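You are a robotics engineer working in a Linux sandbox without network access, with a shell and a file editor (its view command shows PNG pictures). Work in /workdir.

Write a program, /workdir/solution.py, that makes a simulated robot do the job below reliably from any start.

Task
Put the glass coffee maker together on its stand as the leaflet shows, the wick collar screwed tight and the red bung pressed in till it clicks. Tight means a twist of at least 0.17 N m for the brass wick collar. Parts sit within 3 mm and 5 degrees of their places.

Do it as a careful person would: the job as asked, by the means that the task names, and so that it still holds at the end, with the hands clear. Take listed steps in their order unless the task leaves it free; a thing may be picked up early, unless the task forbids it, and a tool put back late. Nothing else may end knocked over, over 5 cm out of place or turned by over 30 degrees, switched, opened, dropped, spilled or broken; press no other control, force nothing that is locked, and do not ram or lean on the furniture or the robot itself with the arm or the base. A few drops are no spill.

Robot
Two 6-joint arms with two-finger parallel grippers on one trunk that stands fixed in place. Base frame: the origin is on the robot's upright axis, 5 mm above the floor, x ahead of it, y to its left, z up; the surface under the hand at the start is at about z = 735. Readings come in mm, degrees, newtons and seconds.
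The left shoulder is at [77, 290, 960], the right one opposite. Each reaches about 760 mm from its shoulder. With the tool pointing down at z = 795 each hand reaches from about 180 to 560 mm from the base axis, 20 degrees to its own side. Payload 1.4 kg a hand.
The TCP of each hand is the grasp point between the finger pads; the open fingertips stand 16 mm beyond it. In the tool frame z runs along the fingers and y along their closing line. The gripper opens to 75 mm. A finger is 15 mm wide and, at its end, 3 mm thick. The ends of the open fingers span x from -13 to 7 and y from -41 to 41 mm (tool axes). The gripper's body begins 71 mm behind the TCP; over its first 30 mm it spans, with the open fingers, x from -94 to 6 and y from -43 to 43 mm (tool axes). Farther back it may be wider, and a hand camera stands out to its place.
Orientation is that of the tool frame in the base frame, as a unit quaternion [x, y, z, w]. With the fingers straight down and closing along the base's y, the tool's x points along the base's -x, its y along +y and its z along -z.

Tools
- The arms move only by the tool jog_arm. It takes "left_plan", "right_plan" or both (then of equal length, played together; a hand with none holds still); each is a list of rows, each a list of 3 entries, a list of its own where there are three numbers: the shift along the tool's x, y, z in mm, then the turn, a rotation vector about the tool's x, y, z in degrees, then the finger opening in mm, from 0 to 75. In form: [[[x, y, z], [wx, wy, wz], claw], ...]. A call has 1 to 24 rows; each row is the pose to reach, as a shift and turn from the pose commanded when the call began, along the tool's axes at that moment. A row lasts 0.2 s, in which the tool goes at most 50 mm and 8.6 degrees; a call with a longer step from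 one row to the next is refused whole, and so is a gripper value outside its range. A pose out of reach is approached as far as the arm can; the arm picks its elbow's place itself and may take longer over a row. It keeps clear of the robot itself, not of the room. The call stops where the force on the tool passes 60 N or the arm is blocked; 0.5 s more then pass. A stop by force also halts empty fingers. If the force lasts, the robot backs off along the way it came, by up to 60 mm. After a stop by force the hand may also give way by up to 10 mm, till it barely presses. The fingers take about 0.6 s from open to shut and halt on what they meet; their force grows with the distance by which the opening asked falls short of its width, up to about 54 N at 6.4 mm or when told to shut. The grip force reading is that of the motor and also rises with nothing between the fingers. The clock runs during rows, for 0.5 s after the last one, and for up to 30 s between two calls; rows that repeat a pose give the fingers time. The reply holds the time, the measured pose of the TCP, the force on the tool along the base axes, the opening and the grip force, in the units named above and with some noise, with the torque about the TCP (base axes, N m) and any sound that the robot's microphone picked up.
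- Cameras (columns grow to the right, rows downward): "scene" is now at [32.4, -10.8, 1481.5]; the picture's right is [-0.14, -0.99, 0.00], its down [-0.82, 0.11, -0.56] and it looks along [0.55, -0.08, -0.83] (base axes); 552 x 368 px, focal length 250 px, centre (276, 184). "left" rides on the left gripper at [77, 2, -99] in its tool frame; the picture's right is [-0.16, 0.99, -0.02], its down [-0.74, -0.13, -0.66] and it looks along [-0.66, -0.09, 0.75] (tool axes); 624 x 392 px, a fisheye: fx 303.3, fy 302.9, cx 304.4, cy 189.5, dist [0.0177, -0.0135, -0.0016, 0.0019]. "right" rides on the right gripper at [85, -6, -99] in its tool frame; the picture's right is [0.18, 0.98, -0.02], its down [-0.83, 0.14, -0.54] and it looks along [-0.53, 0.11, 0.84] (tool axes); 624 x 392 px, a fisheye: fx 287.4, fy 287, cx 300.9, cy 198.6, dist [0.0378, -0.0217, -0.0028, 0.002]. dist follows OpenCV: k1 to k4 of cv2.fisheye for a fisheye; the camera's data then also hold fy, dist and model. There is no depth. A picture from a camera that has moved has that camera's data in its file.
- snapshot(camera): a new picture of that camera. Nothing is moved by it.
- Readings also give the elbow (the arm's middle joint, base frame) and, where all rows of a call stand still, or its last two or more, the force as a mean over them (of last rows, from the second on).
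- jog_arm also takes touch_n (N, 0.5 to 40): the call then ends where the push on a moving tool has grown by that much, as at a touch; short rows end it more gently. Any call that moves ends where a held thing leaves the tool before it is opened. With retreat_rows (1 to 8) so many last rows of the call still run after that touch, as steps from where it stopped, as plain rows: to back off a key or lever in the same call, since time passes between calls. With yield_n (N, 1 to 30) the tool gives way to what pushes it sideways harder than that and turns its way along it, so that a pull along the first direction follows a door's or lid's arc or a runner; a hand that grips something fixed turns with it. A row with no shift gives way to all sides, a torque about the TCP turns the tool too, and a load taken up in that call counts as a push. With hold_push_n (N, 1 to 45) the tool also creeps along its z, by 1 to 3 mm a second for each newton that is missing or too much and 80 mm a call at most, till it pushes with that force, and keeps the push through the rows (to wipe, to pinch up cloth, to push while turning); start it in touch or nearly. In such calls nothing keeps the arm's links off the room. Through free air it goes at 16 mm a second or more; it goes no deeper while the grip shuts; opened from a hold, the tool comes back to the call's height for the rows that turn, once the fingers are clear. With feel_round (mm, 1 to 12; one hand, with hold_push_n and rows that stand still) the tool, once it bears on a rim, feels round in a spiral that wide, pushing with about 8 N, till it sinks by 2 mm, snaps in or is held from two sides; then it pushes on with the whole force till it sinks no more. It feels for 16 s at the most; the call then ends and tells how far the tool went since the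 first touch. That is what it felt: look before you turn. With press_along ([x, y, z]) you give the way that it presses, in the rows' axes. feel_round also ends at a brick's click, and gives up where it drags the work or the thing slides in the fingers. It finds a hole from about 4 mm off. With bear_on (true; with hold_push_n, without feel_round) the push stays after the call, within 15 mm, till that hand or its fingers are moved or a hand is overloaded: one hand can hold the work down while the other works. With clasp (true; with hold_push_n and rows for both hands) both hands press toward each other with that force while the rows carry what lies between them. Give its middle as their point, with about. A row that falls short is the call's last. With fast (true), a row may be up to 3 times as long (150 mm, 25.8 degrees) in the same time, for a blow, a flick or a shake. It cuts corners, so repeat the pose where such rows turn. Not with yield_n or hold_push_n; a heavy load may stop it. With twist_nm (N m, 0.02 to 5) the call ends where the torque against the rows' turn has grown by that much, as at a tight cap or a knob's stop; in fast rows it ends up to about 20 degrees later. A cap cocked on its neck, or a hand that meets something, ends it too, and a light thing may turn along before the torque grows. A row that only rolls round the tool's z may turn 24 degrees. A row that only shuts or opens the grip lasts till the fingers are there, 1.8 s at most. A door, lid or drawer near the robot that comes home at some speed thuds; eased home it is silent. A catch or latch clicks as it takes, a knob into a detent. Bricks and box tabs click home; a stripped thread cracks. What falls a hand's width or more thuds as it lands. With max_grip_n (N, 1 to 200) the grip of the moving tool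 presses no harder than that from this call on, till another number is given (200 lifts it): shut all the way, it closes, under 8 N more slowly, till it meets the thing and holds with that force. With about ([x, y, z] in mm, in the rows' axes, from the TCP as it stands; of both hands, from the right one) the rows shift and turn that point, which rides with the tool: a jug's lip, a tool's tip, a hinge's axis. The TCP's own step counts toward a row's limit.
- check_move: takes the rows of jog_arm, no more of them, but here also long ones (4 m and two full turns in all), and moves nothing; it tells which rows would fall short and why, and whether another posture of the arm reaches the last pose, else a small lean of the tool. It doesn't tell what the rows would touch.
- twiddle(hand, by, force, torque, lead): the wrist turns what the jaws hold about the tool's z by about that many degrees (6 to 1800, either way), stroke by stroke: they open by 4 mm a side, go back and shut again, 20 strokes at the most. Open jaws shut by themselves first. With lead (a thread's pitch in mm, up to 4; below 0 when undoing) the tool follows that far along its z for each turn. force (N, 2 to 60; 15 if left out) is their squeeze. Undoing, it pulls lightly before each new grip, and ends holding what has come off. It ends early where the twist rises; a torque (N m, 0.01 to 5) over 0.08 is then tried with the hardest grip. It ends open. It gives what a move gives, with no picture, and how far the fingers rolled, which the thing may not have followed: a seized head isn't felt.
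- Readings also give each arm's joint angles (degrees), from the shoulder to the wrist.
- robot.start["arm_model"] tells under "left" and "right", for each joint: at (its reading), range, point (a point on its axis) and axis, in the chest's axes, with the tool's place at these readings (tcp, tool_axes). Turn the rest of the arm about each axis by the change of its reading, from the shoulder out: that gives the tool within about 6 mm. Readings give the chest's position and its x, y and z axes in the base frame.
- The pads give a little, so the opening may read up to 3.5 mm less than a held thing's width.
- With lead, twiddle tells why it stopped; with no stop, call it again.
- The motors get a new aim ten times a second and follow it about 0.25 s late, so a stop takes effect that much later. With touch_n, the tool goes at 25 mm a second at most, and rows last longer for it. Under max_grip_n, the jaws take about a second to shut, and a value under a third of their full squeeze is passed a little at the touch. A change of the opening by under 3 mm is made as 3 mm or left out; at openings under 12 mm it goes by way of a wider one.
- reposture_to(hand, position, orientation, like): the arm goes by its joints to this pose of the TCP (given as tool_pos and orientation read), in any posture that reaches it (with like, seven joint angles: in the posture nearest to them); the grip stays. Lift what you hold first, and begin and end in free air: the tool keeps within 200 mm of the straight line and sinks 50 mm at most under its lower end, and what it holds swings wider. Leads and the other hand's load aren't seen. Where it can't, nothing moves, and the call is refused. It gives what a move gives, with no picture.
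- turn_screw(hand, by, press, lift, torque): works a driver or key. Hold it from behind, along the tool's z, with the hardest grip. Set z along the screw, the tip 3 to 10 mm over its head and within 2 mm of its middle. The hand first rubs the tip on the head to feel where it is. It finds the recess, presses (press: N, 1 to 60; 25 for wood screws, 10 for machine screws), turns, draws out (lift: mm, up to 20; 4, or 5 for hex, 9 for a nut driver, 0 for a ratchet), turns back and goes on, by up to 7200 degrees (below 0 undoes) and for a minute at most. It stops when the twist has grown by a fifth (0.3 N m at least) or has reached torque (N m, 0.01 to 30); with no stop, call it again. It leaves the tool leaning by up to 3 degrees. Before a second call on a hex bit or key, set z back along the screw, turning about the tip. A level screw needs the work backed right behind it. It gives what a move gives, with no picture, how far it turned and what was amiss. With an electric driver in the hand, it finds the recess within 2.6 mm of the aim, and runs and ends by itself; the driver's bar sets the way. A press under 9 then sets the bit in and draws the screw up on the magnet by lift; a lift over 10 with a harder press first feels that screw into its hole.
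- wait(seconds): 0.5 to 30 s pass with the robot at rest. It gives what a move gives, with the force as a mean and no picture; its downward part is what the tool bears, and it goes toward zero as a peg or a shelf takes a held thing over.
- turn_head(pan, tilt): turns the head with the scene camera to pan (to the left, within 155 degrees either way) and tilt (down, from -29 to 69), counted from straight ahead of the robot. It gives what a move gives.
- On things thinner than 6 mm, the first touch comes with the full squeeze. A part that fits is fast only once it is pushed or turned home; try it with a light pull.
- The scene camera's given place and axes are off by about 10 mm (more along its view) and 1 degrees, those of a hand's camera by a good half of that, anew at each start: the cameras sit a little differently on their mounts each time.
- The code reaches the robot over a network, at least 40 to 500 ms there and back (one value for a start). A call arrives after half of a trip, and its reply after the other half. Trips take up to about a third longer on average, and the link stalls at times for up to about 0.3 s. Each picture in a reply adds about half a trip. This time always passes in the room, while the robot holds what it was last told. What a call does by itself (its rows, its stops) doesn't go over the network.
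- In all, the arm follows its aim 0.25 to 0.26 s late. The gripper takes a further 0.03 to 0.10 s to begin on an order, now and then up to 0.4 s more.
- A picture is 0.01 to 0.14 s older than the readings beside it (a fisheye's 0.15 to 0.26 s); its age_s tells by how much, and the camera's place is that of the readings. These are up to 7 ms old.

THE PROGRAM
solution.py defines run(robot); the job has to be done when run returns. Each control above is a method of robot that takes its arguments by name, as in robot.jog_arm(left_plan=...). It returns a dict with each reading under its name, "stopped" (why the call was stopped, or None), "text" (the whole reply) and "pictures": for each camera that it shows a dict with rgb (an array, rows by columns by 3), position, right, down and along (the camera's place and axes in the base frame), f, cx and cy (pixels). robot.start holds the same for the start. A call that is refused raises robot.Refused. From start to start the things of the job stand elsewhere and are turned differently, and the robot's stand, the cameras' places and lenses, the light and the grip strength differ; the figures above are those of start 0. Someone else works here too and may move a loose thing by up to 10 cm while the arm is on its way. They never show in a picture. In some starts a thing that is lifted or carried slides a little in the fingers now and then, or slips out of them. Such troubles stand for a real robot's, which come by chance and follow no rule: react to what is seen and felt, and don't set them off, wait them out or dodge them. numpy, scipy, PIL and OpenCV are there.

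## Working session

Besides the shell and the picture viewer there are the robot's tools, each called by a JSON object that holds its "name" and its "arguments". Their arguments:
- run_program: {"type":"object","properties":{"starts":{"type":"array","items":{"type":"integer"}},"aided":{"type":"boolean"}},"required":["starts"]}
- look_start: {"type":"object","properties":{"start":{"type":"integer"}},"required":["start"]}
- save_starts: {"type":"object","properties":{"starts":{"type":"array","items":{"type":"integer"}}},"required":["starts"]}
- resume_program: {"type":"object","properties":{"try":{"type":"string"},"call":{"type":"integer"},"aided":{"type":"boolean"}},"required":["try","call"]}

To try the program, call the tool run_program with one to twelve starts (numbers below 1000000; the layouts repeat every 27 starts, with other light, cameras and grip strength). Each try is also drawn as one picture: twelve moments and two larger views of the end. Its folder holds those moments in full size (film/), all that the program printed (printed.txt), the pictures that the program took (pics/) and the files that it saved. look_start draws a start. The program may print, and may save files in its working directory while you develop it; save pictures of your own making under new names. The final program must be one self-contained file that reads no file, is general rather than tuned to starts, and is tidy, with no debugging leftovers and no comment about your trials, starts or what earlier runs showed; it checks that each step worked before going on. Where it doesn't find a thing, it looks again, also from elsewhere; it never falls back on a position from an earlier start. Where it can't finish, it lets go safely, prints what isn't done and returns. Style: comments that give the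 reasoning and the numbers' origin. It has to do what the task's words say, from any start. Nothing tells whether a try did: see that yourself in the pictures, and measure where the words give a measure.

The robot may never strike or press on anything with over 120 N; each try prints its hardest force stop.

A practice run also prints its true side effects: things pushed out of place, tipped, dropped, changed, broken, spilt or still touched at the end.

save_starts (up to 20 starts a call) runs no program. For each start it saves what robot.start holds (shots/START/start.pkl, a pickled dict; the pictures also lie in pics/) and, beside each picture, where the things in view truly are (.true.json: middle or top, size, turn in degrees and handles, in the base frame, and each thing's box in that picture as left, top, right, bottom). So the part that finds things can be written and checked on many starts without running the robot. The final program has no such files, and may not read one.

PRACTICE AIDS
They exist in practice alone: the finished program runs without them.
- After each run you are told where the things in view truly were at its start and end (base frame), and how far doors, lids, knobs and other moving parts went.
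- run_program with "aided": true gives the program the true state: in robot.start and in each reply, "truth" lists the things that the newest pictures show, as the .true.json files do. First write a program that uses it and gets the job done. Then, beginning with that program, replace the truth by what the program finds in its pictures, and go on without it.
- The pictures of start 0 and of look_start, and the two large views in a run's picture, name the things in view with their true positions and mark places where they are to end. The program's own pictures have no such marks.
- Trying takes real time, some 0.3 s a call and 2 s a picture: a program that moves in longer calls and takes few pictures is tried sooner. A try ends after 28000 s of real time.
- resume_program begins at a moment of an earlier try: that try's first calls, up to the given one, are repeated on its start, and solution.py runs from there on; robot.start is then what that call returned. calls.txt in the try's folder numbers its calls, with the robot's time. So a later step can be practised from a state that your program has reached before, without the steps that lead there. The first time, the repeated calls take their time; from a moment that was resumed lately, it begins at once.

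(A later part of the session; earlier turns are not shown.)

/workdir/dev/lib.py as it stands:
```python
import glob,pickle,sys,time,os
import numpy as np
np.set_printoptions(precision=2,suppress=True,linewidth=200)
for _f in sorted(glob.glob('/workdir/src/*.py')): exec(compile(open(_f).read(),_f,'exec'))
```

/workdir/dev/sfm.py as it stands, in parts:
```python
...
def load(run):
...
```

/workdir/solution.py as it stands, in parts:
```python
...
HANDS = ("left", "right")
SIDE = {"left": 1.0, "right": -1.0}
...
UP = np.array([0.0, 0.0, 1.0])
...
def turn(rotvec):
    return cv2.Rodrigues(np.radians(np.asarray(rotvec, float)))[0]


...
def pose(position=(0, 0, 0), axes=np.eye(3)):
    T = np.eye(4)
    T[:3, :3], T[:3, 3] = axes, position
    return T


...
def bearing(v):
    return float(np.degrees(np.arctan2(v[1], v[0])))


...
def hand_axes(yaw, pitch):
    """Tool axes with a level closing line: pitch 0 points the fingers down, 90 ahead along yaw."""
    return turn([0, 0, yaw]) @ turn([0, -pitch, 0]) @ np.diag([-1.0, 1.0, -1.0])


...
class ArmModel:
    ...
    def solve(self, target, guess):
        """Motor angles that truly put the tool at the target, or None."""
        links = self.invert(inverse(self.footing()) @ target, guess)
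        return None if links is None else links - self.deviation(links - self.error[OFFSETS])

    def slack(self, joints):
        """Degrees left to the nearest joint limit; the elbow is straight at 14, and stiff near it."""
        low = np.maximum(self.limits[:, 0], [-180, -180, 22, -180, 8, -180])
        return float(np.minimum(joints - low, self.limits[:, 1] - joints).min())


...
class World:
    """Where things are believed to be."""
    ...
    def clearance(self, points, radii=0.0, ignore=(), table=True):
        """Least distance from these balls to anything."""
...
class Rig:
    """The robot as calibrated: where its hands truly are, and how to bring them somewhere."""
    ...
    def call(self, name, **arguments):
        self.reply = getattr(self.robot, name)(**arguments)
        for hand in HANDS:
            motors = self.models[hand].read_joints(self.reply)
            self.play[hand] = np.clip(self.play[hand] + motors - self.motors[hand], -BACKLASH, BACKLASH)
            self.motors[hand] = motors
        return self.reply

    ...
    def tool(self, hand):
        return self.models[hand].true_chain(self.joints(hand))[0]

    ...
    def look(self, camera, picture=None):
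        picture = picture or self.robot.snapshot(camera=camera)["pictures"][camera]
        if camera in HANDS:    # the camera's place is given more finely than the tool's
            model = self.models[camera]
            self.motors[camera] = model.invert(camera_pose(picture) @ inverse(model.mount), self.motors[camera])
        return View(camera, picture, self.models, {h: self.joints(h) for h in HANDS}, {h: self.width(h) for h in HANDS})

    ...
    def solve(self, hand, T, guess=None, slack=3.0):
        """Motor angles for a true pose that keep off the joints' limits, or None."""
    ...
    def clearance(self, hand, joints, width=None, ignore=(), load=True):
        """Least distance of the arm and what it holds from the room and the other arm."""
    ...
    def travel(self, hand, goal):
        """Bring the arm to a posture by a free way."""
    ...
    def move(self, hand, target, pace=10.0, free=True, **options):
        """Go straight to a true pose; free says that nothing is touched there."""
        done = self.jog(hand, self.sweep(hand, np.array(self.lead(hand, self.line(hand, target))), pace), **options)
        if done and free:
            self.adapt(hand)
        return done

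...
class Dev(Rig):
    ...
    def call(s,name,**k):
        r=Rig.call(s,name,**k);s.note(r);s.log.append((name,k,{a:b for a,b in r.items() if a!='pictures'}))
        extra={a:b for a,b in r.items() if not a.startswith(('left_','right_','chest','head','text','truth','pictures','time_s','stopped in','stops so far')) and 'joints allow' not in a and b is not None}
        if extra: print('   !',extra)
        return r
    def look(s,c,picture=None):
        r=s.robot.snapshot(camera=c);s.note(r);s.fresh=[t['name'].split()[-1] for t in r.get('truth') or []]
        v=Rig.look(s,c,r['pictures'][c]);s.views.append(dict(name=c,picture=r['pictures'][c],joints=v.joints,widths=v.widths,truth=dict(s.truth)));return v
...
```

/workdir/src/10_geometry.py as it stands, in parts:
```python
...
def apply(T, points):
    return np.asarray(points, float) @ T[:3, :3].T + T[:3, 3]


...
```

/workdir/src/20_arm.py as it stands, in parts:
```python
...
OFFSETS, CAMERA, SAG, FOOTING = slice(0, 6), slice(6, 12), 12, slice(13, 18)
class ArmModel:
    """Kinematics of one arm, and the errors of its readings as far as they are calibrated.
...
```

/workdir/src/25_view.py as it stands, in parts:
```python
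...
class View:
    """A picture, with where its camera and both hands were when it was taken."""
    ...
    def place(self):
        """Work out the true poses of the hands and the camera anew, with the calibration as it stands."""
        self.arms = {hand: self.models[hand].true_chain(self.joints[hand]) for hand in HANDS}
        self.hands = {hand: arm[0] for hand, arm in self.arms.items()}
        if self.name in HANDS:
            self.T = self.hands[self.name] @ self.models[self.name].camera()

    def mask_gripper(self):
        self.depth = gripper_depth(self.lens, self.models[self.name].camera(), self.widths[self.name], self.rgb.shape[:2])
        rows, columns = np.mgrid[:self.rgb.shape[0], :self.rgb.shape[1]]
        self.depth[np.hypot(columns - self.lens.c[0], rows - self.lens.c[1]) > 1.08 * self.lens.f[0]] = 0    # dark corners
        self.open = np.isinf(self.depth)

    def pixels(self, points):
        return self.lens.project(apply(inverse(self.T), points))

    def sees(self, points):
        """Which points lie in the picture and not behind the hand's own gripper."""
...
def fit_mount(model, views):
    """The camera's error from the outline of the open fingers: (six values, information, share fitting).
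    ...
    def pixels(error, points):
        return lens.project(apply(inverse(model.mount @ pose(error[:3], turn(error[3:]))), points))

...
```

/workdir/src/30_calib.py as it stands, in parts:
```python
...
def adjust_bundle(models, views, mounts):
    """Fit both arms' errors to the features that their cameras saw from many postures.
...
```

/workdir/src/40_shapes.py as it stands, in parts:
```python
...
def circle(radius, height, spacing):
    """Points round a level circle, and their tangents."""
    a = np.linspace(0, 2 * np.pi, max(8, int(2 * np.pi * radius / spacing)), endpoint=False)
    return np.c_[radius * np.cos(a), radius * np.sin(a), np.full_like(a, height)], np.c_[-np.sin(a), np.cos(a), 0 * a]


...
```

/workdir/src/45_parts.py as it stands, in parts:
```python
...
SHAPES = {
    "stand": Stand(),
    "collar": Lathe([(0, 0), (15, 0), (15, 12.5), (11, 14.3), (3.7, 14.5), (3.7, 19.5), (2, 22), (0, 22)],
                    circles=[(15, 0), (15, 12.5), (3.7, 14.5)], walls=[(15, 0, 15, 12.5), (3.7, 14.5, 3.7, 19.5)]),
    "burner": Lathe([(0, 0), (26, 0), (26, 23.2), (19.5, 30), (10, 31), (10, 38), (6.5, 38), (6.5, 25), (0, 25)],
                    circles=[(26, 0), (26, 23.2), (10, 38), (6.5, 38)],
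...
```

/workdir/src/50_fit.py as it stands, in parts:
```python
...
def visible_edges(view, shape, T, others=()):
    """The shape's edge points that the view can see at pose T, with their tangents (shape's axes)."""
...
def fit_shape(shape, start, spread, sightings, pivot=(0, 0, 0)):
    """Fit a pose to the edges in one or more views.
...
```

```bash
cd /workdir && cat > src/80_sight.py <<'E'


# ------------------------------------------------------------------ looking

# Left hand's poses (x, y, z, yaw, pitch; mirrored for the right) from which the table is first
# seen. They stay above everything, and vary every joint so that its offset shows.
SURVEY = [(300, 470, 1030, -35, 20), (250, 330, 1030, -5, 5), (400, 380, 1030, -35, 20), (380, 300, 1090, -30, 60),
          (330, 230, 1120, -10, 30), (500, 200, 1040, -25, 35), (520, 50, 1070, 10, 55), (400, 100, 1030, 15, 20),
          (330, 0, 1040, -65, 20), (270, 130, 1030, -20, 10), (230, 220, 1030, 20, 5)]
ABOVE_ALL = 960.0    # the funnel in its rack, the tallest part, stands 207 mm above a table at about 735


def hand_pose(hand, x, y, z, yaw, pitch):
    return pose([x, y * SIDE[hand], z], hand_axes(yaw * SIDE[hand], pitch))
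E
cat > dev/h.py <<'E'
# dev harness appended after src: recording
import pickle,time
np.set_printoptions(precision=2,suppress=True,linewidth=200)
def tpose(t): return pose(t['centre'][:2]+[t['foot_top_z'][0]],turn([0,0,t['yaw']+90]))@pose([12.1,0,0]) if 'stand' in t['name'] else pose(t['centre'][:2]+[t['foot_top_z'][0]])
class Spy:
    def __init__(s,robot): s.robot=robot;s.start=robot.start;s.Refused=robot.Refused;s.n=0;s.truth={};s.log=[];s.fresh=[];s.note(robot.start)
    def note(s,r):
        for t in r.get('truth') or []: s.truth[t['name'].split()[-1]]=t
    def __getattr__(s,name):
        def f(**k):
            r=getattr(s.robot,name)(**k);s.n+=1;s.note(r)
            if name=='snapshot': s.fresh=[t['name'].split()[-1] for t in r.get('truth') or []]
            s.log.append((name,k,{a:b for a,b in r.items() if a!='pictures'}))
            extra={a:b for a,b in r.items() if not a.startswith(('left_','right_','chest','head','text','truth','pictures','time_s','stopped in','stops so far')) and 'joints allow' not in a and b is not None}
            if extra: print('   !',s.n,extra)
            return r
        return f
E
cat > dev/x5.py <<'E'
def run(robot):
    spy=Spy(robot);w=World();r=Rig(spy,w);V=[]
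    w.table,w.far=ABOVE_ALL,620
    for h in HANDS:
        T=r.tool(h);r.move(h,pose([*T[:2,3],max(T[2,3],1020)],T[:3,:3]@turn([0,15,0])) ,pace=25)
    for h in HANDS: r.travel(h,r.solve(h,hand_pose(h,*SURVEY[0])))
    for h in HANDS:
        for s in SURVEY:
            r.travel(h,r.solve(h,hand_pose(h,*s)));r.call('wait',seconds=0.5)
            p=spy.snapshot(camera=h)['pictures'][h];v=r.look(h,p);V.append(dict(name=h,picture=p,joints=v.joints,widths=v.widths))
        r.travel(h,r.solve(h,hand_pose(h,*SURVEY[0])))
    pickle.dump((robot.start,V,spy.truth),open('survey.pkl','wb'))
    print(r.reply['time_s'])
E
cat > dev/mk.sh <<'E'
#!/bin/sh
cd /workdir; cat src/[1-8]*.py dev/h.py "$1" > solution.py; python3 -m py_compile solution.py
E
cat > dev/t7.py <<'E'
exec(open('/workdir/dev/lib.py').read())
st=pickle.load(open('shots/0/start.pkl','rb'))
R0=type('R0',(),dict(start=st));w=World();w.table=960;w.far=620
r=Rig(R0,w)
for h in HANDS[:1]:
  for s in SURVEY:
    q=r.solve(h,hand_pose(h,*s))
    print(h,s,q, None if q is None else (r.models[h].slack(q),r.clearance(h,q)))
for s in range(14):
    st=pickle.load(open(f'shots/{s}/start.pkl','rb'));r=Rig(type('R0',(),dict(start=st)),w)
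    for h in HANDS:
        T=r.tool(h);G=pose([*T[:2,3],max(T[2,3],1020)],T[:3,:3]@turn([0,15,0]));q=r.solve(h,G,r.motors[h]);print(s,h,T[:3,2],bearing(np.cross(T[:3,1],UP)).__round__(),G[:3,2],q)
E
python3 dev/t7.py
```

```text
left (300, 470, 1030, -35, 20) [-38.29   2.87  88.61  82.    70.74 -72.24] (5.997551476881327, 54.610651361286386)
left (250, 330, 1030, -5, 5) [ -7.2  -11.5  102.38  83.81  88.95 -12.12] (4.18734289948641, 55.33449355739742)
left (400, 380, 1030, -35, 20) [-15.26  11.92  78.52  75.8   74.65 -48.46] (12.19959902199561, 54.613755449807286)
left (380, 300, 1090, -30, 60) [-15.97 -22.54 113.38  38.23  51.32 -27.32] (43.323950808402394, 95.307064322526)
left (330, 230, 1120, -10, 30) [15.36 -8.84 81.33 77.04 92.72  4.68] (10.961545999068093, 127.08918068744435)
left (500, 200, 1040, -25, 35) [ 10.94  18.33  72.64  53.98  81.96 -11.57] (34.01913282693363, 53.71474535887353)
left (520, 50, 1070, 10, 55) [ 37.49  28.07  60.47  46.54 127.39  32.07] (38.47155017027051, 78.641163860956)
left (400, 100, 1030, 15, 20) [ 32.09  22.64  64.26  78.47 104.63  45.35] (9.533765585314498, 54.61799043121664)
left (330, 0, 1040, -65, 20) [ 47.33  22.94  61.88  75.28  84.01 -16.63] (12.717610759731997, 64.61945216101208)
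left (270, 130, 1030, -20, 10) [38.02  0.66 91.04 78.24 93.11 17.8 ] (9.757382017078115, 54.9801650677216)
left (230, 220, 1030, 20, 5) None None
0 left [-0.01  0.   -1.  ] 0 [-0.27  0.   -0.96] None
0 right [-0.01 -0.   -1.  ] 0 [-0.27 -0.   -0.96] None
1 left [-0.01  0.01 -1.  ] 0 [-0.26  0.01 -0.96] None
1 right [-0.01 -0.01 -1.  ] 0 [-0.27 -0.01 -0.96] None
2 left [-0.01  0.   -1.  ] 0 [-0.27  0.   -0.96] None
2 right [-0.01  0.   -1.  ] 0 [-0.27  0.   -0.96] None
3 left [-0.02  0.01 -1.  ] 0 [-0.28  0.01 -0.96] None
3 right [-0.01 -0.01 -1.  ] 0 [-0.27 -0.01 -0.96] None
4 left [-0.01  0.01 -1.  ] 0 [-0.27  0.01 -0.96] None
4 right [-0.01 -0.01 -1.  ] 0 [-0.27 -0.01 -0.96] None
5 left [-0.02  0.01 -1.  ] 0 [-0.28  0.01 -0.96] None
5 right [-0.01 -0.   -1.  ] 0 [-0.27 -0.   -0.96] None
6 left [-0.01 -0.   -1.  ] 0 [-0.27 -0.   -0.96] None
6 right [-0.01  0.   -1.  ] 0 [-0.27  0.   -0.96] None
7 left [-0.01  0.   -1.  ] 0 [-0.27  0.   -0.96] None
7 right [-0.01 -0.01 -1.  ] 0 [-0.27 -0.01 -0.96] None
8 left [-0.01  0.01 -1.  ] 0 [-0.27  0.01 -0.96] None
8 right [-0.01 -0.   -1.  ] 0 [-0.27 -0.   -0.96] None
9 left [-0.01 -0.   -1.  ] 0 [-0.27 -0.   -0.96] None
9 right [-0.01 -0.   -1.  ] 0 [-0.27 -0.   -0.96] None
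10 left [-0.01 -0.01 -1.  ] 0 [-0.26 -0.01 -0.96] None
10 right [-0.01 -0.01 -1.  ] 0 [-0.26 -0.01 -0.96] None
11 left [-0.01  0.01 -1.  ] 0 [-0.26  0.01 -0.96] None
11 right [-0.01 -0.   -1.  ] 0 [-0.27 -0.   -0.96] None
12 left [-0.01  0.01 -1.  ] 0 [-0.27  0.01 -0.96] None
12 right [-0.01 -0.01 -1.  ] 0 [-0.27 -0.01 -0.96] None
13 left [-0.02 -0.01 -1.  ] 0 [-0.28 -0.01 -0.96] None
13 right [-0.01 -0.01 -1.  ] 0 [-0.27 -0.01 -0.96] None
```

```bash
cd /workdir && sed -i 's/(230, 220, 1030, 20, 5)\]/(260, 220, 1030, 25, 12)]/' src/80_sight.py && sed -i 's/T\[:3,:3\]@turn(\[0,15,0\])/hand_axes(0,20)/' dev/x5.py dev/t7.py && python3 dev/t7.py | grep -c None; dev/mk.sh dev/x5.py
```

```text
0
```

{"name": "run_program", "arguments": {"starts": [0,5,1,2,3,4], "aided": true}}

```text
start 0: the program ran to its end; ended at 115 s after 72 calls; force stops 0; side effects: none; picture: runs/014_start0/film.png
truly, at the start (base frame, mm): coffee maker stand middle [521.0, -139.0, 780.0], turned -68.0 degrees; copper spirit burner middle [402.0, -326.0, 754.0], turned -110.0 degrees; glass globe middle [481.0, 211.0, 798.0], turned -94.0 degrees; glass funnel middle [585.0, -363.0, 846.0], turned -88.0 degrees; blue filter rod middle [582.0, -273.0, 801.0], turned -88.0 degrees; black funnel lid middle [390.0, 116.0, 753.0], turned -119.0 degrees; brass wick collar middle [497.0, 34.0, 746.0], turned -81.0 degrees; red rubber bung middle [396.0, 20.0, 749.0], turned -116.0 degrees
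truly, at the end (base frame, mm): coffee maker stand middle [521.0, -139.0, 780.0], turned -68.0 degrees; copper spirit burner middle [402.0, -326.0, 754.0], turned -110.0 degrees; glass globe middle [481.0, 211.0, 798.0], turned -94.0 degrees; glass funnel middle [585.0, -363.0, 846.0], turned -88.0 degrees; blue filter rod middle [582.0, -273.0, 801.0], turned -88.0 degrees; black funnel lid middle [390.0, 116.0, 753.0], turned -119.0 degrees; brass wick collar middle [497.0, 34.0, 746.0], turned -81.0 degrees; red rubber bung middle [396.0, 20.0, 749.0], turned -116.0 degrees
   ! 7 {'taken': ''}
   ! 10 {'taken': ''}
   ! 13 {'taken': ''}
   ! 16 {'taken': ''}
   ! 19 {'taken': ''}
   ! 22 {'taken': ''}
   ! 25 {'taken': ''}
   ! 28 {'taken': ''}
   ! 31 {'taken': ''}
   ! 34 {'taken': ''}
   ! 37 {'taken': ''}
   ! 41 {'taken': ''}
   ! 44 {'taken': ''}
   ! 47 {'taken': ''}
   ! 50 {'taken': ''}
   ! 53 {'taken': ''}
   ! 56 {'taken': ''}
   ! 59 {'taken': ''}
   ! 62 {'taken': ''}
   ! 65 {'taken': ''}
   ! 68 {'taken': ''}
   ! 71 {'taken': ''}
115.0

start 5: the program ran to its end; ended at 87 s after 72 calls; force stops 0; side effects: none; picture: runs/014_start5/film.png
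truly, at the start (base frame, mm): coffee maker stand middle [481.0, -97.0, 777.0], turned -100.0 degrees; copper spirit burner middle [474.0, 51.0, 751.0], turned -88.0 degrees; glass globe middle [563.0, 192.0, 795.0], turned -85.0 degrees; glass funnel middle [538.0, -348.0, 843.0], turned -92.0 degrees; blue filter rod middle [541.0, -258.0, 798.0], turned -92.0 degrees; black funnel lid middle [352.0, -208.0, 750.0], turned -114.0 degrees; brass wick collar middle [395.0, 153.0, 743.0], turned -114.0 degrees; red rubber bung middle [463.0, 165.0, 746.0], turned -101.0 degrees
truly, at the end (base frame, mm): coffee maker stand middle [481.0, -97.0, 777.0], turned -100.0 degrees; copper spirit burner middle [474.0, 51.0, 751.0], turned -88.0 degrees; glass globe middle [563.0, 192.0, 795.0], turned -85.0 degrees; glass funnel middle [538.0, -348.0, 843.0], turned -92.0 degrees; blue filter rod middle [541.0, -258.0, 798.0], turned -92.0 degrees; black funnel lid middle [352.0, -208.0, 750.0], turned -114.0 degrees; brass wick collar middle [395.0, 153.0, 743.0], turned -114.0 degrees; red rubber bung middle [463.0, 165.0, 746.0], turned -101.0 degrees
   ! 7 {'taken': ''}
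   ! 10 {'taken': ''}
   ! 13 {'taken': ''}
   ! 16 {'taken': ''}
   ! 19 {'taken': ''}
   ! 22 {'taken': ''}
   ! 25 {'taken': ''}
   ! 28 {'taken': ''}
   ! 31 {'taken': ''}
   ! 34 {'taken': ''}
   ! 37 {'taken': ''}
   ! 41 {'taken': ''}
   ! 44 {'taken': ''}
   ! 47 {'taken': ''}
   ! 50 {'taken': ''}
   ! 53 {'taken': ''}
   ! 56 {'taken': ''}
   ! 59 {'taken': ''}
   ! 62 {'taken': ''}
   ! 65 {'taken': ''}
   ! 68 {'taken': ''}
   ! 71 {'taken': ''}
87.5

start 1: the program ran to its end; ended at 93 s after 72 calls; force stops 0; side effects: none; picture: runs/014_start1/film.png
truly, at the start (base frame, mm): coffee maker stand middle [501.0, -148.0, 783.0], turned -115.0 degrees; copper spirit burner middle [388.0, 40.0, 757.0], turned -111.0 degrees; glass globe middle [562.0, 204.0, 800.0], turned -55.0 degrees; glass funnel middle [561.0, -427.0, 849.0], turned -97.0 degrees; blue filter rod middle [571.0, -337.0, 804.0], turned -97.0 degrees; black funnel lid middle [360.0, -328.0, 755.0], turned -87.0 degrees; brass wick collar middle [464.0, 143.0, 749.0], turned -80.0 degrees; red rubber bung middle [602.0, -64.0, 751.0], turned -120.0 degrees
truly, at the end (base frame, mm): coffee maker stand middle [501.0, -148.0, 783.0], turned -115.0 degrees; copper spirit burner middle [388.0, 40.0, 757.0], turned -111.0 degrees; glass globe middle [562.0, 204.0, 800.0], turned -55.0 degrees; glass funnel middle [561.0, -427.0, 849.0], turned -97.0 degrees; blue filter rod middle [571.0, -337.0, 804.0], turned -97.0 degrees; black funnel lid middle [360.0, -328.0, 755.0], turned -87.0 degrees; brass wick collar middle [464.0, 143.0, 749.0], turned -80.0 degrees; red rubber bung middle [602.0, -64.0, 751.0], turned -120.0 degrees
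   ! 7 {'taken': ''}
   ! 10 {'taken': ''}
   ! 13 {'taken': ''}
   ! 16 {'taken': ''}
   ! 19 {'taken': ''}
   ! 22 {'taken': ''}
   ! 25 {'taken': ''}
   ! 28 {'taken': ''}
   ! 31 {'taken': ''}
   ! 34 {'taken': ''}
   ! 37 {'taken': ''}
   ! 41 {'taken': ''}
   ! 44 {'taken': ''}
   ! 47 {'taken': ''}
   ! 50 {'taken': ''}
   ! 53 {'taken': ''}
   ! 56 {'taken': ''}
   ! 59 {'taken': ''}
   ! 62 {'taken': ''}
   ! 65 {'taken': ''}
   ! 68 {'taken': ''}
   ! 71 {'taken': ''}
92.8

start 2: the program ran to its end; ended at 88 s after 72 calls; force stops 0; side effects: none; picture: runs/014_start2/film.png
truly, at the start (base frame, mm): coffee maker stand middle [530.0, -102.0, 778.0], turned -57.0 degrees; copper spirit burner middle [343.0, 43.0, 752.0], turned -69.0 degrees; glass globe middle [620.0, 128.0, 795.0], turned -130.0 degrees; glass funnel middle [497.0, -387.0, 844.0], turned -97.0 degrees; blue filter rod middle [508.0, -298.0, 799.0], turned -97.0 degrees; black funnel lid middle [401.0, -305.0, 750.0], turned -112.0 degrees; brass wick collar middle [402.0, 63.0, 744.0], turned -136.0 degrees; red rubber bung middle [438.0, 100.0, 746.0], turned -95.0 degrees
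truly, at the end (base frame, mm): coffee maker stand middle [530.0, -102.0, 778.0], turned -57.0 degrees; copper spirit burner middle [343.0, 43.0, 752.0], turned -69.0 degrees; glass globe middle [620.0, 128.0, 795.0], turned -130.0 degrees; glass funnel middle [497.0, -387.0, 844.0], turned -97.0 degrees; blue filter rod middle [508.0, -298.0, 799.0], turned -97.0 degrees; black funnel lid middle [401.0, -305.0, 750.0], turned -112.0 degrees; brass wick collar middle [402.0, 63.0, 744.0], turned -136.0 degrees; red rubber bung middle [438.0, 100.0, 746.0], turned -95.0 degrees
   ! 7 {'taken': ''}
   ! 10 {'taken': ''}
   ! 13 {'taken': ''}
   ! 16 {'taken': ''}
   ! 19 {'taken': ''}
   ! 22 {'taken': ''}
   ! 25 {'taken': ''}
   ! 28 {'taken': ''}
   ! 31 {'taken': ''}
   ! 34 {'taken': ''}
   ! 37 {'taken': ''}
   ! 41 {'taken': ''}
   ! 44 {'taken': ''}
   ! 47 {'taken': ''}
   ! 50 {'taken': ''}
   ! 53 {'taken': ''}
   ! 56 {'taken': ''}
   ! 59 {'taken': ''}
   ! 62 {'taken': ''}
   ! 65 {'taken': ''}
   ! 68 {'taken': ''}
   ! 71 {'taken': ''}
88.4

start 3: the program ran to its end; ended at 89 s after 72 calls; force stops 0; side effects: none; picture: runs/014_start3/film.png
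truly, at the start (base frame, mm): coffee maker stand middle [489.0, 18.0, 785.0], turned -107.0 degrees; copper spirit burner middle [321.0, 94.0, 759.0], turned -100.0 degrees; glass globe middle [563.0, 266.0, 802.0], turned -130.0 degrees; glass funnel middle [552.0, -293.0, 851.0], turned -85.0 degrees; blue filter rod middle [545.0, -203.0, 806.0], turned -85.0 degrees; black funnel lid middle [328.0, -240.0, 757.0], turned -125.0 degrees; brass wick collar middle [506.0, 160.0, 751.0], turned -77.0 degrees; red rubber bung middle [426.0, 219.0, 753.0], turned -104.0 degrees; leaflet middle [773.0, 162.0, 872.0], turned -83.0 degrees
truly, at the end (base frame, mm): coffee maker stand middle [489.0, 18.0, 785.0], turned -107.0 degrees; copper spirit burner middle [321.0, 94.0, 759.0], turned -100.0 degrees; glass globe middle [563.0, 266.0, 802.0], turned -130.0 degrees; glass funnel middle [552.0, -293.0, 851.0], turned -85.0 degrees; blue filter rod middle [545.0, -203.0, 806.0], turned -85.0 degrees; black funnel lid middle [328.0, -240.0, 757.0], turned -125.0 degrees; brass wick collar middle [506.0, 160.0, 751.0], turned -77.0 degrees; red rubber bung middle [426.0, 219.0, 753.0], turned -104.0 degrees
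   ! 7 {'taken': ''}
   ! 10 {'taken': ''}
   ! 13 {'taken': ''}
   ! 16 {'taken': ''}
   ! 19 {'taken': ''}
   ! 22 {'taken': ''}
   ! 25 {'taken': ''}
   ! 28 {'taken': ''}
   ! 31 {'taken': ''}
   ! 34 {'taken': ''}
   ! 37 {'taken': ''}
   ! 41 {'taken': ''}
   ! 44 {'taken': ''}
   ! 47 {'taken': ''}
   ! 50 {'taken': ''}
   ! 53 {'taken': ''}
   ! 56 {'taken': ''}
   ! 59 {'taken': ''}
   ! 62 {'taken': ''}
   ! 65 {'taken': ''}
   ! 68 {'taken': ''}
   ! 71 {'taken': ''}
88.7

start 4: the program ran to its end; ended at 114 s after 72 calls; force stops 0; side effects: none; picture: runs/014_start4/film.png
truly, at the start (base frame, mm): coffee maker stand middle [480.0, -8.0, 780.0], turned -58.0 degrees; copper spirit burner middle [454.0, 107.0, 754.0], turned -67.0 degrees; glass globe middle [517.0, 309.0, 798.0], turned -75.0 degrees; glass funnel middle [562.0, -292.0, 846.0], turned -88.0 degrees; blue filter rod middle [560.0, -202.0, 801.0], turned -88.0 degrees; black funnel lid middle [452.0, -258.0, 753.0], turned -101.0 degrees; brass wick collar middle [358.0, 131.0, 746.0], turned -67.0 degrees; red rubber bung middle [529.0, 179.0, 749.0], turned -65.0 degrees
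truly, at the end (base frame, mm): coffee maker stand middle [480.0, -8.0, 780.0], turned -58.0 degrees; copper spirit burner middle [454.0, 107.0, 754.0], turned -67.0 degrees; glass globe middle [517.0, 309.0, 798.0], turned -75.0 degrees; glass funnel middle [562.0, -292.0, 846.0], turned -88.0 degrees; blue filter rod middle [560.0, -202.0, 801.0], turned -88.0 degrees; black funnel lid middle [452.0, -258.0, 753.0], turned -101.0 degrees; brass wick collar middle [358.0, 131.0, 746.0], turned -67.0 degrees; red rubber bung middle [529.0, 179.0, 749.0], turned -65.0 degrees
   ! 7 {'taken': ''}
   ! 10 {'taken': ''}
   ! 13 {'taken': ''}
   ! 16 {'taken': ''}
   ! 19 {'taken': ''}
   ! 22 {'taken': ''}
   ! 25 {'taken': ''}
   ! 28 {'taken': ''}
   ! 31 {'taken': ''}
   ! 34 {'taken': ''}
   ! 37 {'taken': ''}
   ! 41 {'taken': ''}
   ! 44 {'taken': ''}
   ! 47 {'taken': ''}
   ! 50 {'taken': ''}
   ! 53 {'taken': ''}
   ! 56 {'taken': ''}
   ! 59 {'taken': ''}
   ! 62 {'taken': ''}
   ! 65 {'taken': ''}
   ! 68 {'taken': ''}
   ! 71 {'taken': ''}
113.9
```

```bash
cd /workdir && sed -i "s/'stops so far'))/'stops so far','taken'))/" dev/h.py && cat > dev/vw.py <<'E'
exec(open('/workdir/dev/lib.py').read())
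def tpose(t): return pose(t['centre'][:2]+[t['foot_top_z'][0]],turn([0,0,t['yaw']+90]))@pose([12.1,0,0]) if 'stand' in t['name'] else pose(t['centre'][:2]+[t['foot_top_z'][0]])
def loads(run):
    st,L,truth=pickle.load(open(f'{run}/survey.pkl','rb'));M={h:ArmModel(st,h) for h in HANDS}
    return st,M,[View(l['name'],l['picture'],M,l['joints'],l['widths']) for l in L],truth
def grid(ims,cols,out='v/a.png'):
    H=max(i.shape[0] for i in ims);W=max(i.shape[1] for i in ims);rows=-(-len(ims)//cols)
    g=np.zeros((rows*H,cols*W,3),np.uint8)
    for k,i in enumerate(ims): g[k//cols*H:k//cols*H+i.shape[0],k%cols*W:k%cols*W+i.shape[1]]=i
    cv2.imwrite(out,g[...,::-1])
def lab(im,t):
    im=np.ascontiguousarray(im);cv2.putText(im,str(t),(4,14),0,0.5,(255,255,0),1);return im
def bright(im,g=0.7): return (255*(im/255.)**g).astype(np.uint8)
def overlay(v,items,half=None,others=(),size=400,dots=True):
    shape,T=items[0];c=v.pixels(apply(T,[0,0,shape.height/2]))
    if half is None: half=1.25*max(shape.radius*1.2,shape.height/2)*300/np.linalg.norm(T[:3,3]-v.T[:3,3])
    sc=size/2/half
    A=np.array([[-sc,0,size/2+sc*c[0]],[0,-sc,size/2+sc*c[1]]]) if v.name!='scene' else np.array([[sc,0,size/2-sc*c[0]],[0,sc,size/2-sc*c[1]]])
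    im=bright(cv2.warpAffine(v.rgb,A,(size,size),flags=cv2.INTER_CUBIC)).copy()
    for k,(shape,T) in enumerate(items if dots else []):
        P,_=visible_edges(v,shape,T,list(others)+[it for j,it in enumerate(items) if j!=k])
        for p in v.pixels(apply(T,P))@A[:,:2].T+A[:,2]: cv2.circle(im,tuple(np.round(p*16).astype(int)),14,(0,255,0) if k==0 else (0,255,255),-1,cv2.LINE_AA,4)
    return im
I4=np.eye(4)
E
cat > dev/t8.py <<'E'
exec(open('/workdir/dev/vw.py').read())
for s in map(int,sys.argv[1:]):
    run=glob.glob(f'runs/01[45]_start{s}')[0];st,M,V,truth=loads(run);t=time.time()
    mounts={h:fit_mount(M[h],[v for v in V if v.name==h]) for h in HANDS}
    for h in HANDS: M[h].error[CAMERA]=mounts[h][0]
    for v in V: v.place();v.mask_gripper()
    X,n=adjust_bundle(M,V,mounts);zt=truth['stand']['foot_top_z'][0]
    tb=X[(abs(X[:,2]-zt)<15)&(X[:,0]>280)&(X[:,0]<800)&(abs(X[:,1])<550)]
    print(s,'t %.0f'%(time.time()-t),n,len(X),'table pts',len(tb),[round(mounts[h][2],2) for h in HANDS])
    for h in HANDS: print('   ',M[h].error)
    pickle.dump(({h:M[h].error for h in HANDS},X),open(f'{run}/cal.pkl','wb'))
    o={}
    for nm in ('stand','burner','bung','lid','collar','globe','funnel','rod'):
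        if nm not in truth: continue
        T=tpose(truth[nm]);c=apply(T,[0,0,SHAPES[nm].height/2]);vs=sorted([v for v in V if v.sees(c[None])[0]],key=lambda v:np.linalg.norm(v.T[:3,3]-c))[:8]
        f=fit_shape(SHAPES[nm],T,[8,8,6,0,0,2*(nm=='stand')],[(v,I4,()) for v in vs]);print('     %-7s'%nm,T[:2,3],f.T[:3,3]-T[:3,3],len(vs),'%.2f'%f.share)
    if s==0: grid([lab(bright(v.rgb[::-1,::-1])[::2,::2],i) for i,v in enumerate(V)],5)
E
python3 dev/t8.py 0 5 1
```

```text
0 t 6 {'left': 1823, 'right': 1784} 684 table pts 49 [1.0, 1.0]
    [-0.11  0.27 -0.16  0.1   0.07 -0.25 -9.26  1.78 -6.3   0.04  0.48 -0.33 -0.1   6.69 -3.08 -1.24  0.02 -0.06]
    [ 0.82  0.25  0.27 -3.62  3.92  1.19 -2.77  1.13  3.3  -0.35  0.32 -0.36 -0.17 -6.88  3.14  1.35  0.35 -0.12]
     stand   [ 532.22 -134.47] [ 5.5  -2.84 -6.16] 8 0.68
     burner  [ 402. -326.] [ 4.27 -3.3  -5.52] 8 0.53
     bung    [396.  20.] [ 3.85 -2.1  -4.52] 8 0.76
     lid     [390. 116.] [ 4.14 -1.72 -5.25] 8 0.78
     collar  [497.  34.] [ 4.7  -1.85 -6.47] 8 0.83
     globe   [481. 211.] [ 5.19 -1.79 -4.  ] 8 0.65
     funnel  [ 585. -363.] [ 6.97 -3.23 -6.35] 8 0.61
     rod     [ 582. -273.] [ 4.31 -3.21 -6.36] 8 0.79
5 t 4 {'left': 1882, 'right': 1134} 558 table pts 46 [1.0, 0.99]
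    [-0.1   0.66 -0.54 -3.53 -0.82 -0.96  5.18  2.33  5.46  0.1   0.19  0.13 -0.06 -6.3   2.68  0.13 -0.01  0.25]
    [-0.51  0.56  0.39 -1.34 -0.74  5.42  5.26 -3.45  0.66  0.4   0.1   0.12 -0.13  6.79 -1.57 -0.19 -0.05 -0.19]
     stand   [492.92 -99.1 ] [ 5.41  0.08 -7.61] 8 0.61
     burner  [474.  51.] [ 5.86  0.47 -9.35] 8 0.58
     bung    [463. 165.] [ 6.26  0.   -9.31] 8 0.78
     lid     [ 352. -208.] [ 4.47  0.55 -6.3 ] 8 0.77
     collar  [395. 153.] [ 6.12  0.09 -7.43] 8 0.76
     globe   [563. 192.] [  8.52   0.04 -10.96] 8 0.54
     funnel  [ 538. -348.] [ 7.78 -0.61 -7.96] 8 0.55
     rod     [ 541. -258.] [ 5.54 -1.2  -8.51] 8 0.84
1 t 5 {'left': 2025, 'right': 1409} 611 table pts 53 [1.0, 1.0]
    [ 0.1  -0.03  0.08 -1.    1.42  3.47 -3.18 -0.08 -3.22  0.3  -0.34 -0.01 -0.01 -3.65  2.88  1.49 -0.16  0.41]
    [ -0.53   0.73   0.09   0.13  -2.53   5.25  -0.35  -2.44 -10.35  -0.24  -0.14   0.28  -0.06   3.8   -3.18  -1.26  -0.23  -0.76]
     stand   [ 511.97 -153.11] [-1.59  3.66 -5.35] 8 0.66
     burner  [388.  40.] [-3.23  3.83 -3.85] 8 0.54
     bung    [602. -64.] [-1.75  3.84 -8.6 ] 8 0.77
     lid     [ 360. -328.] [-2.79  3.93 -2.56] 8 0.74
     collar  [464. 143.] [-3.78  4.18 -4.47] 8 0.86
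     globe   [562. 204.] [-1.96  4.54 -6.76] 8 0.71
     funnel  [ 561. -427.] [ 1.36  5.1  -5.69] 8 0.56
     rod     [ 571. -337.] [-2.22  4.09 -5.1 ] 8 0.82
```

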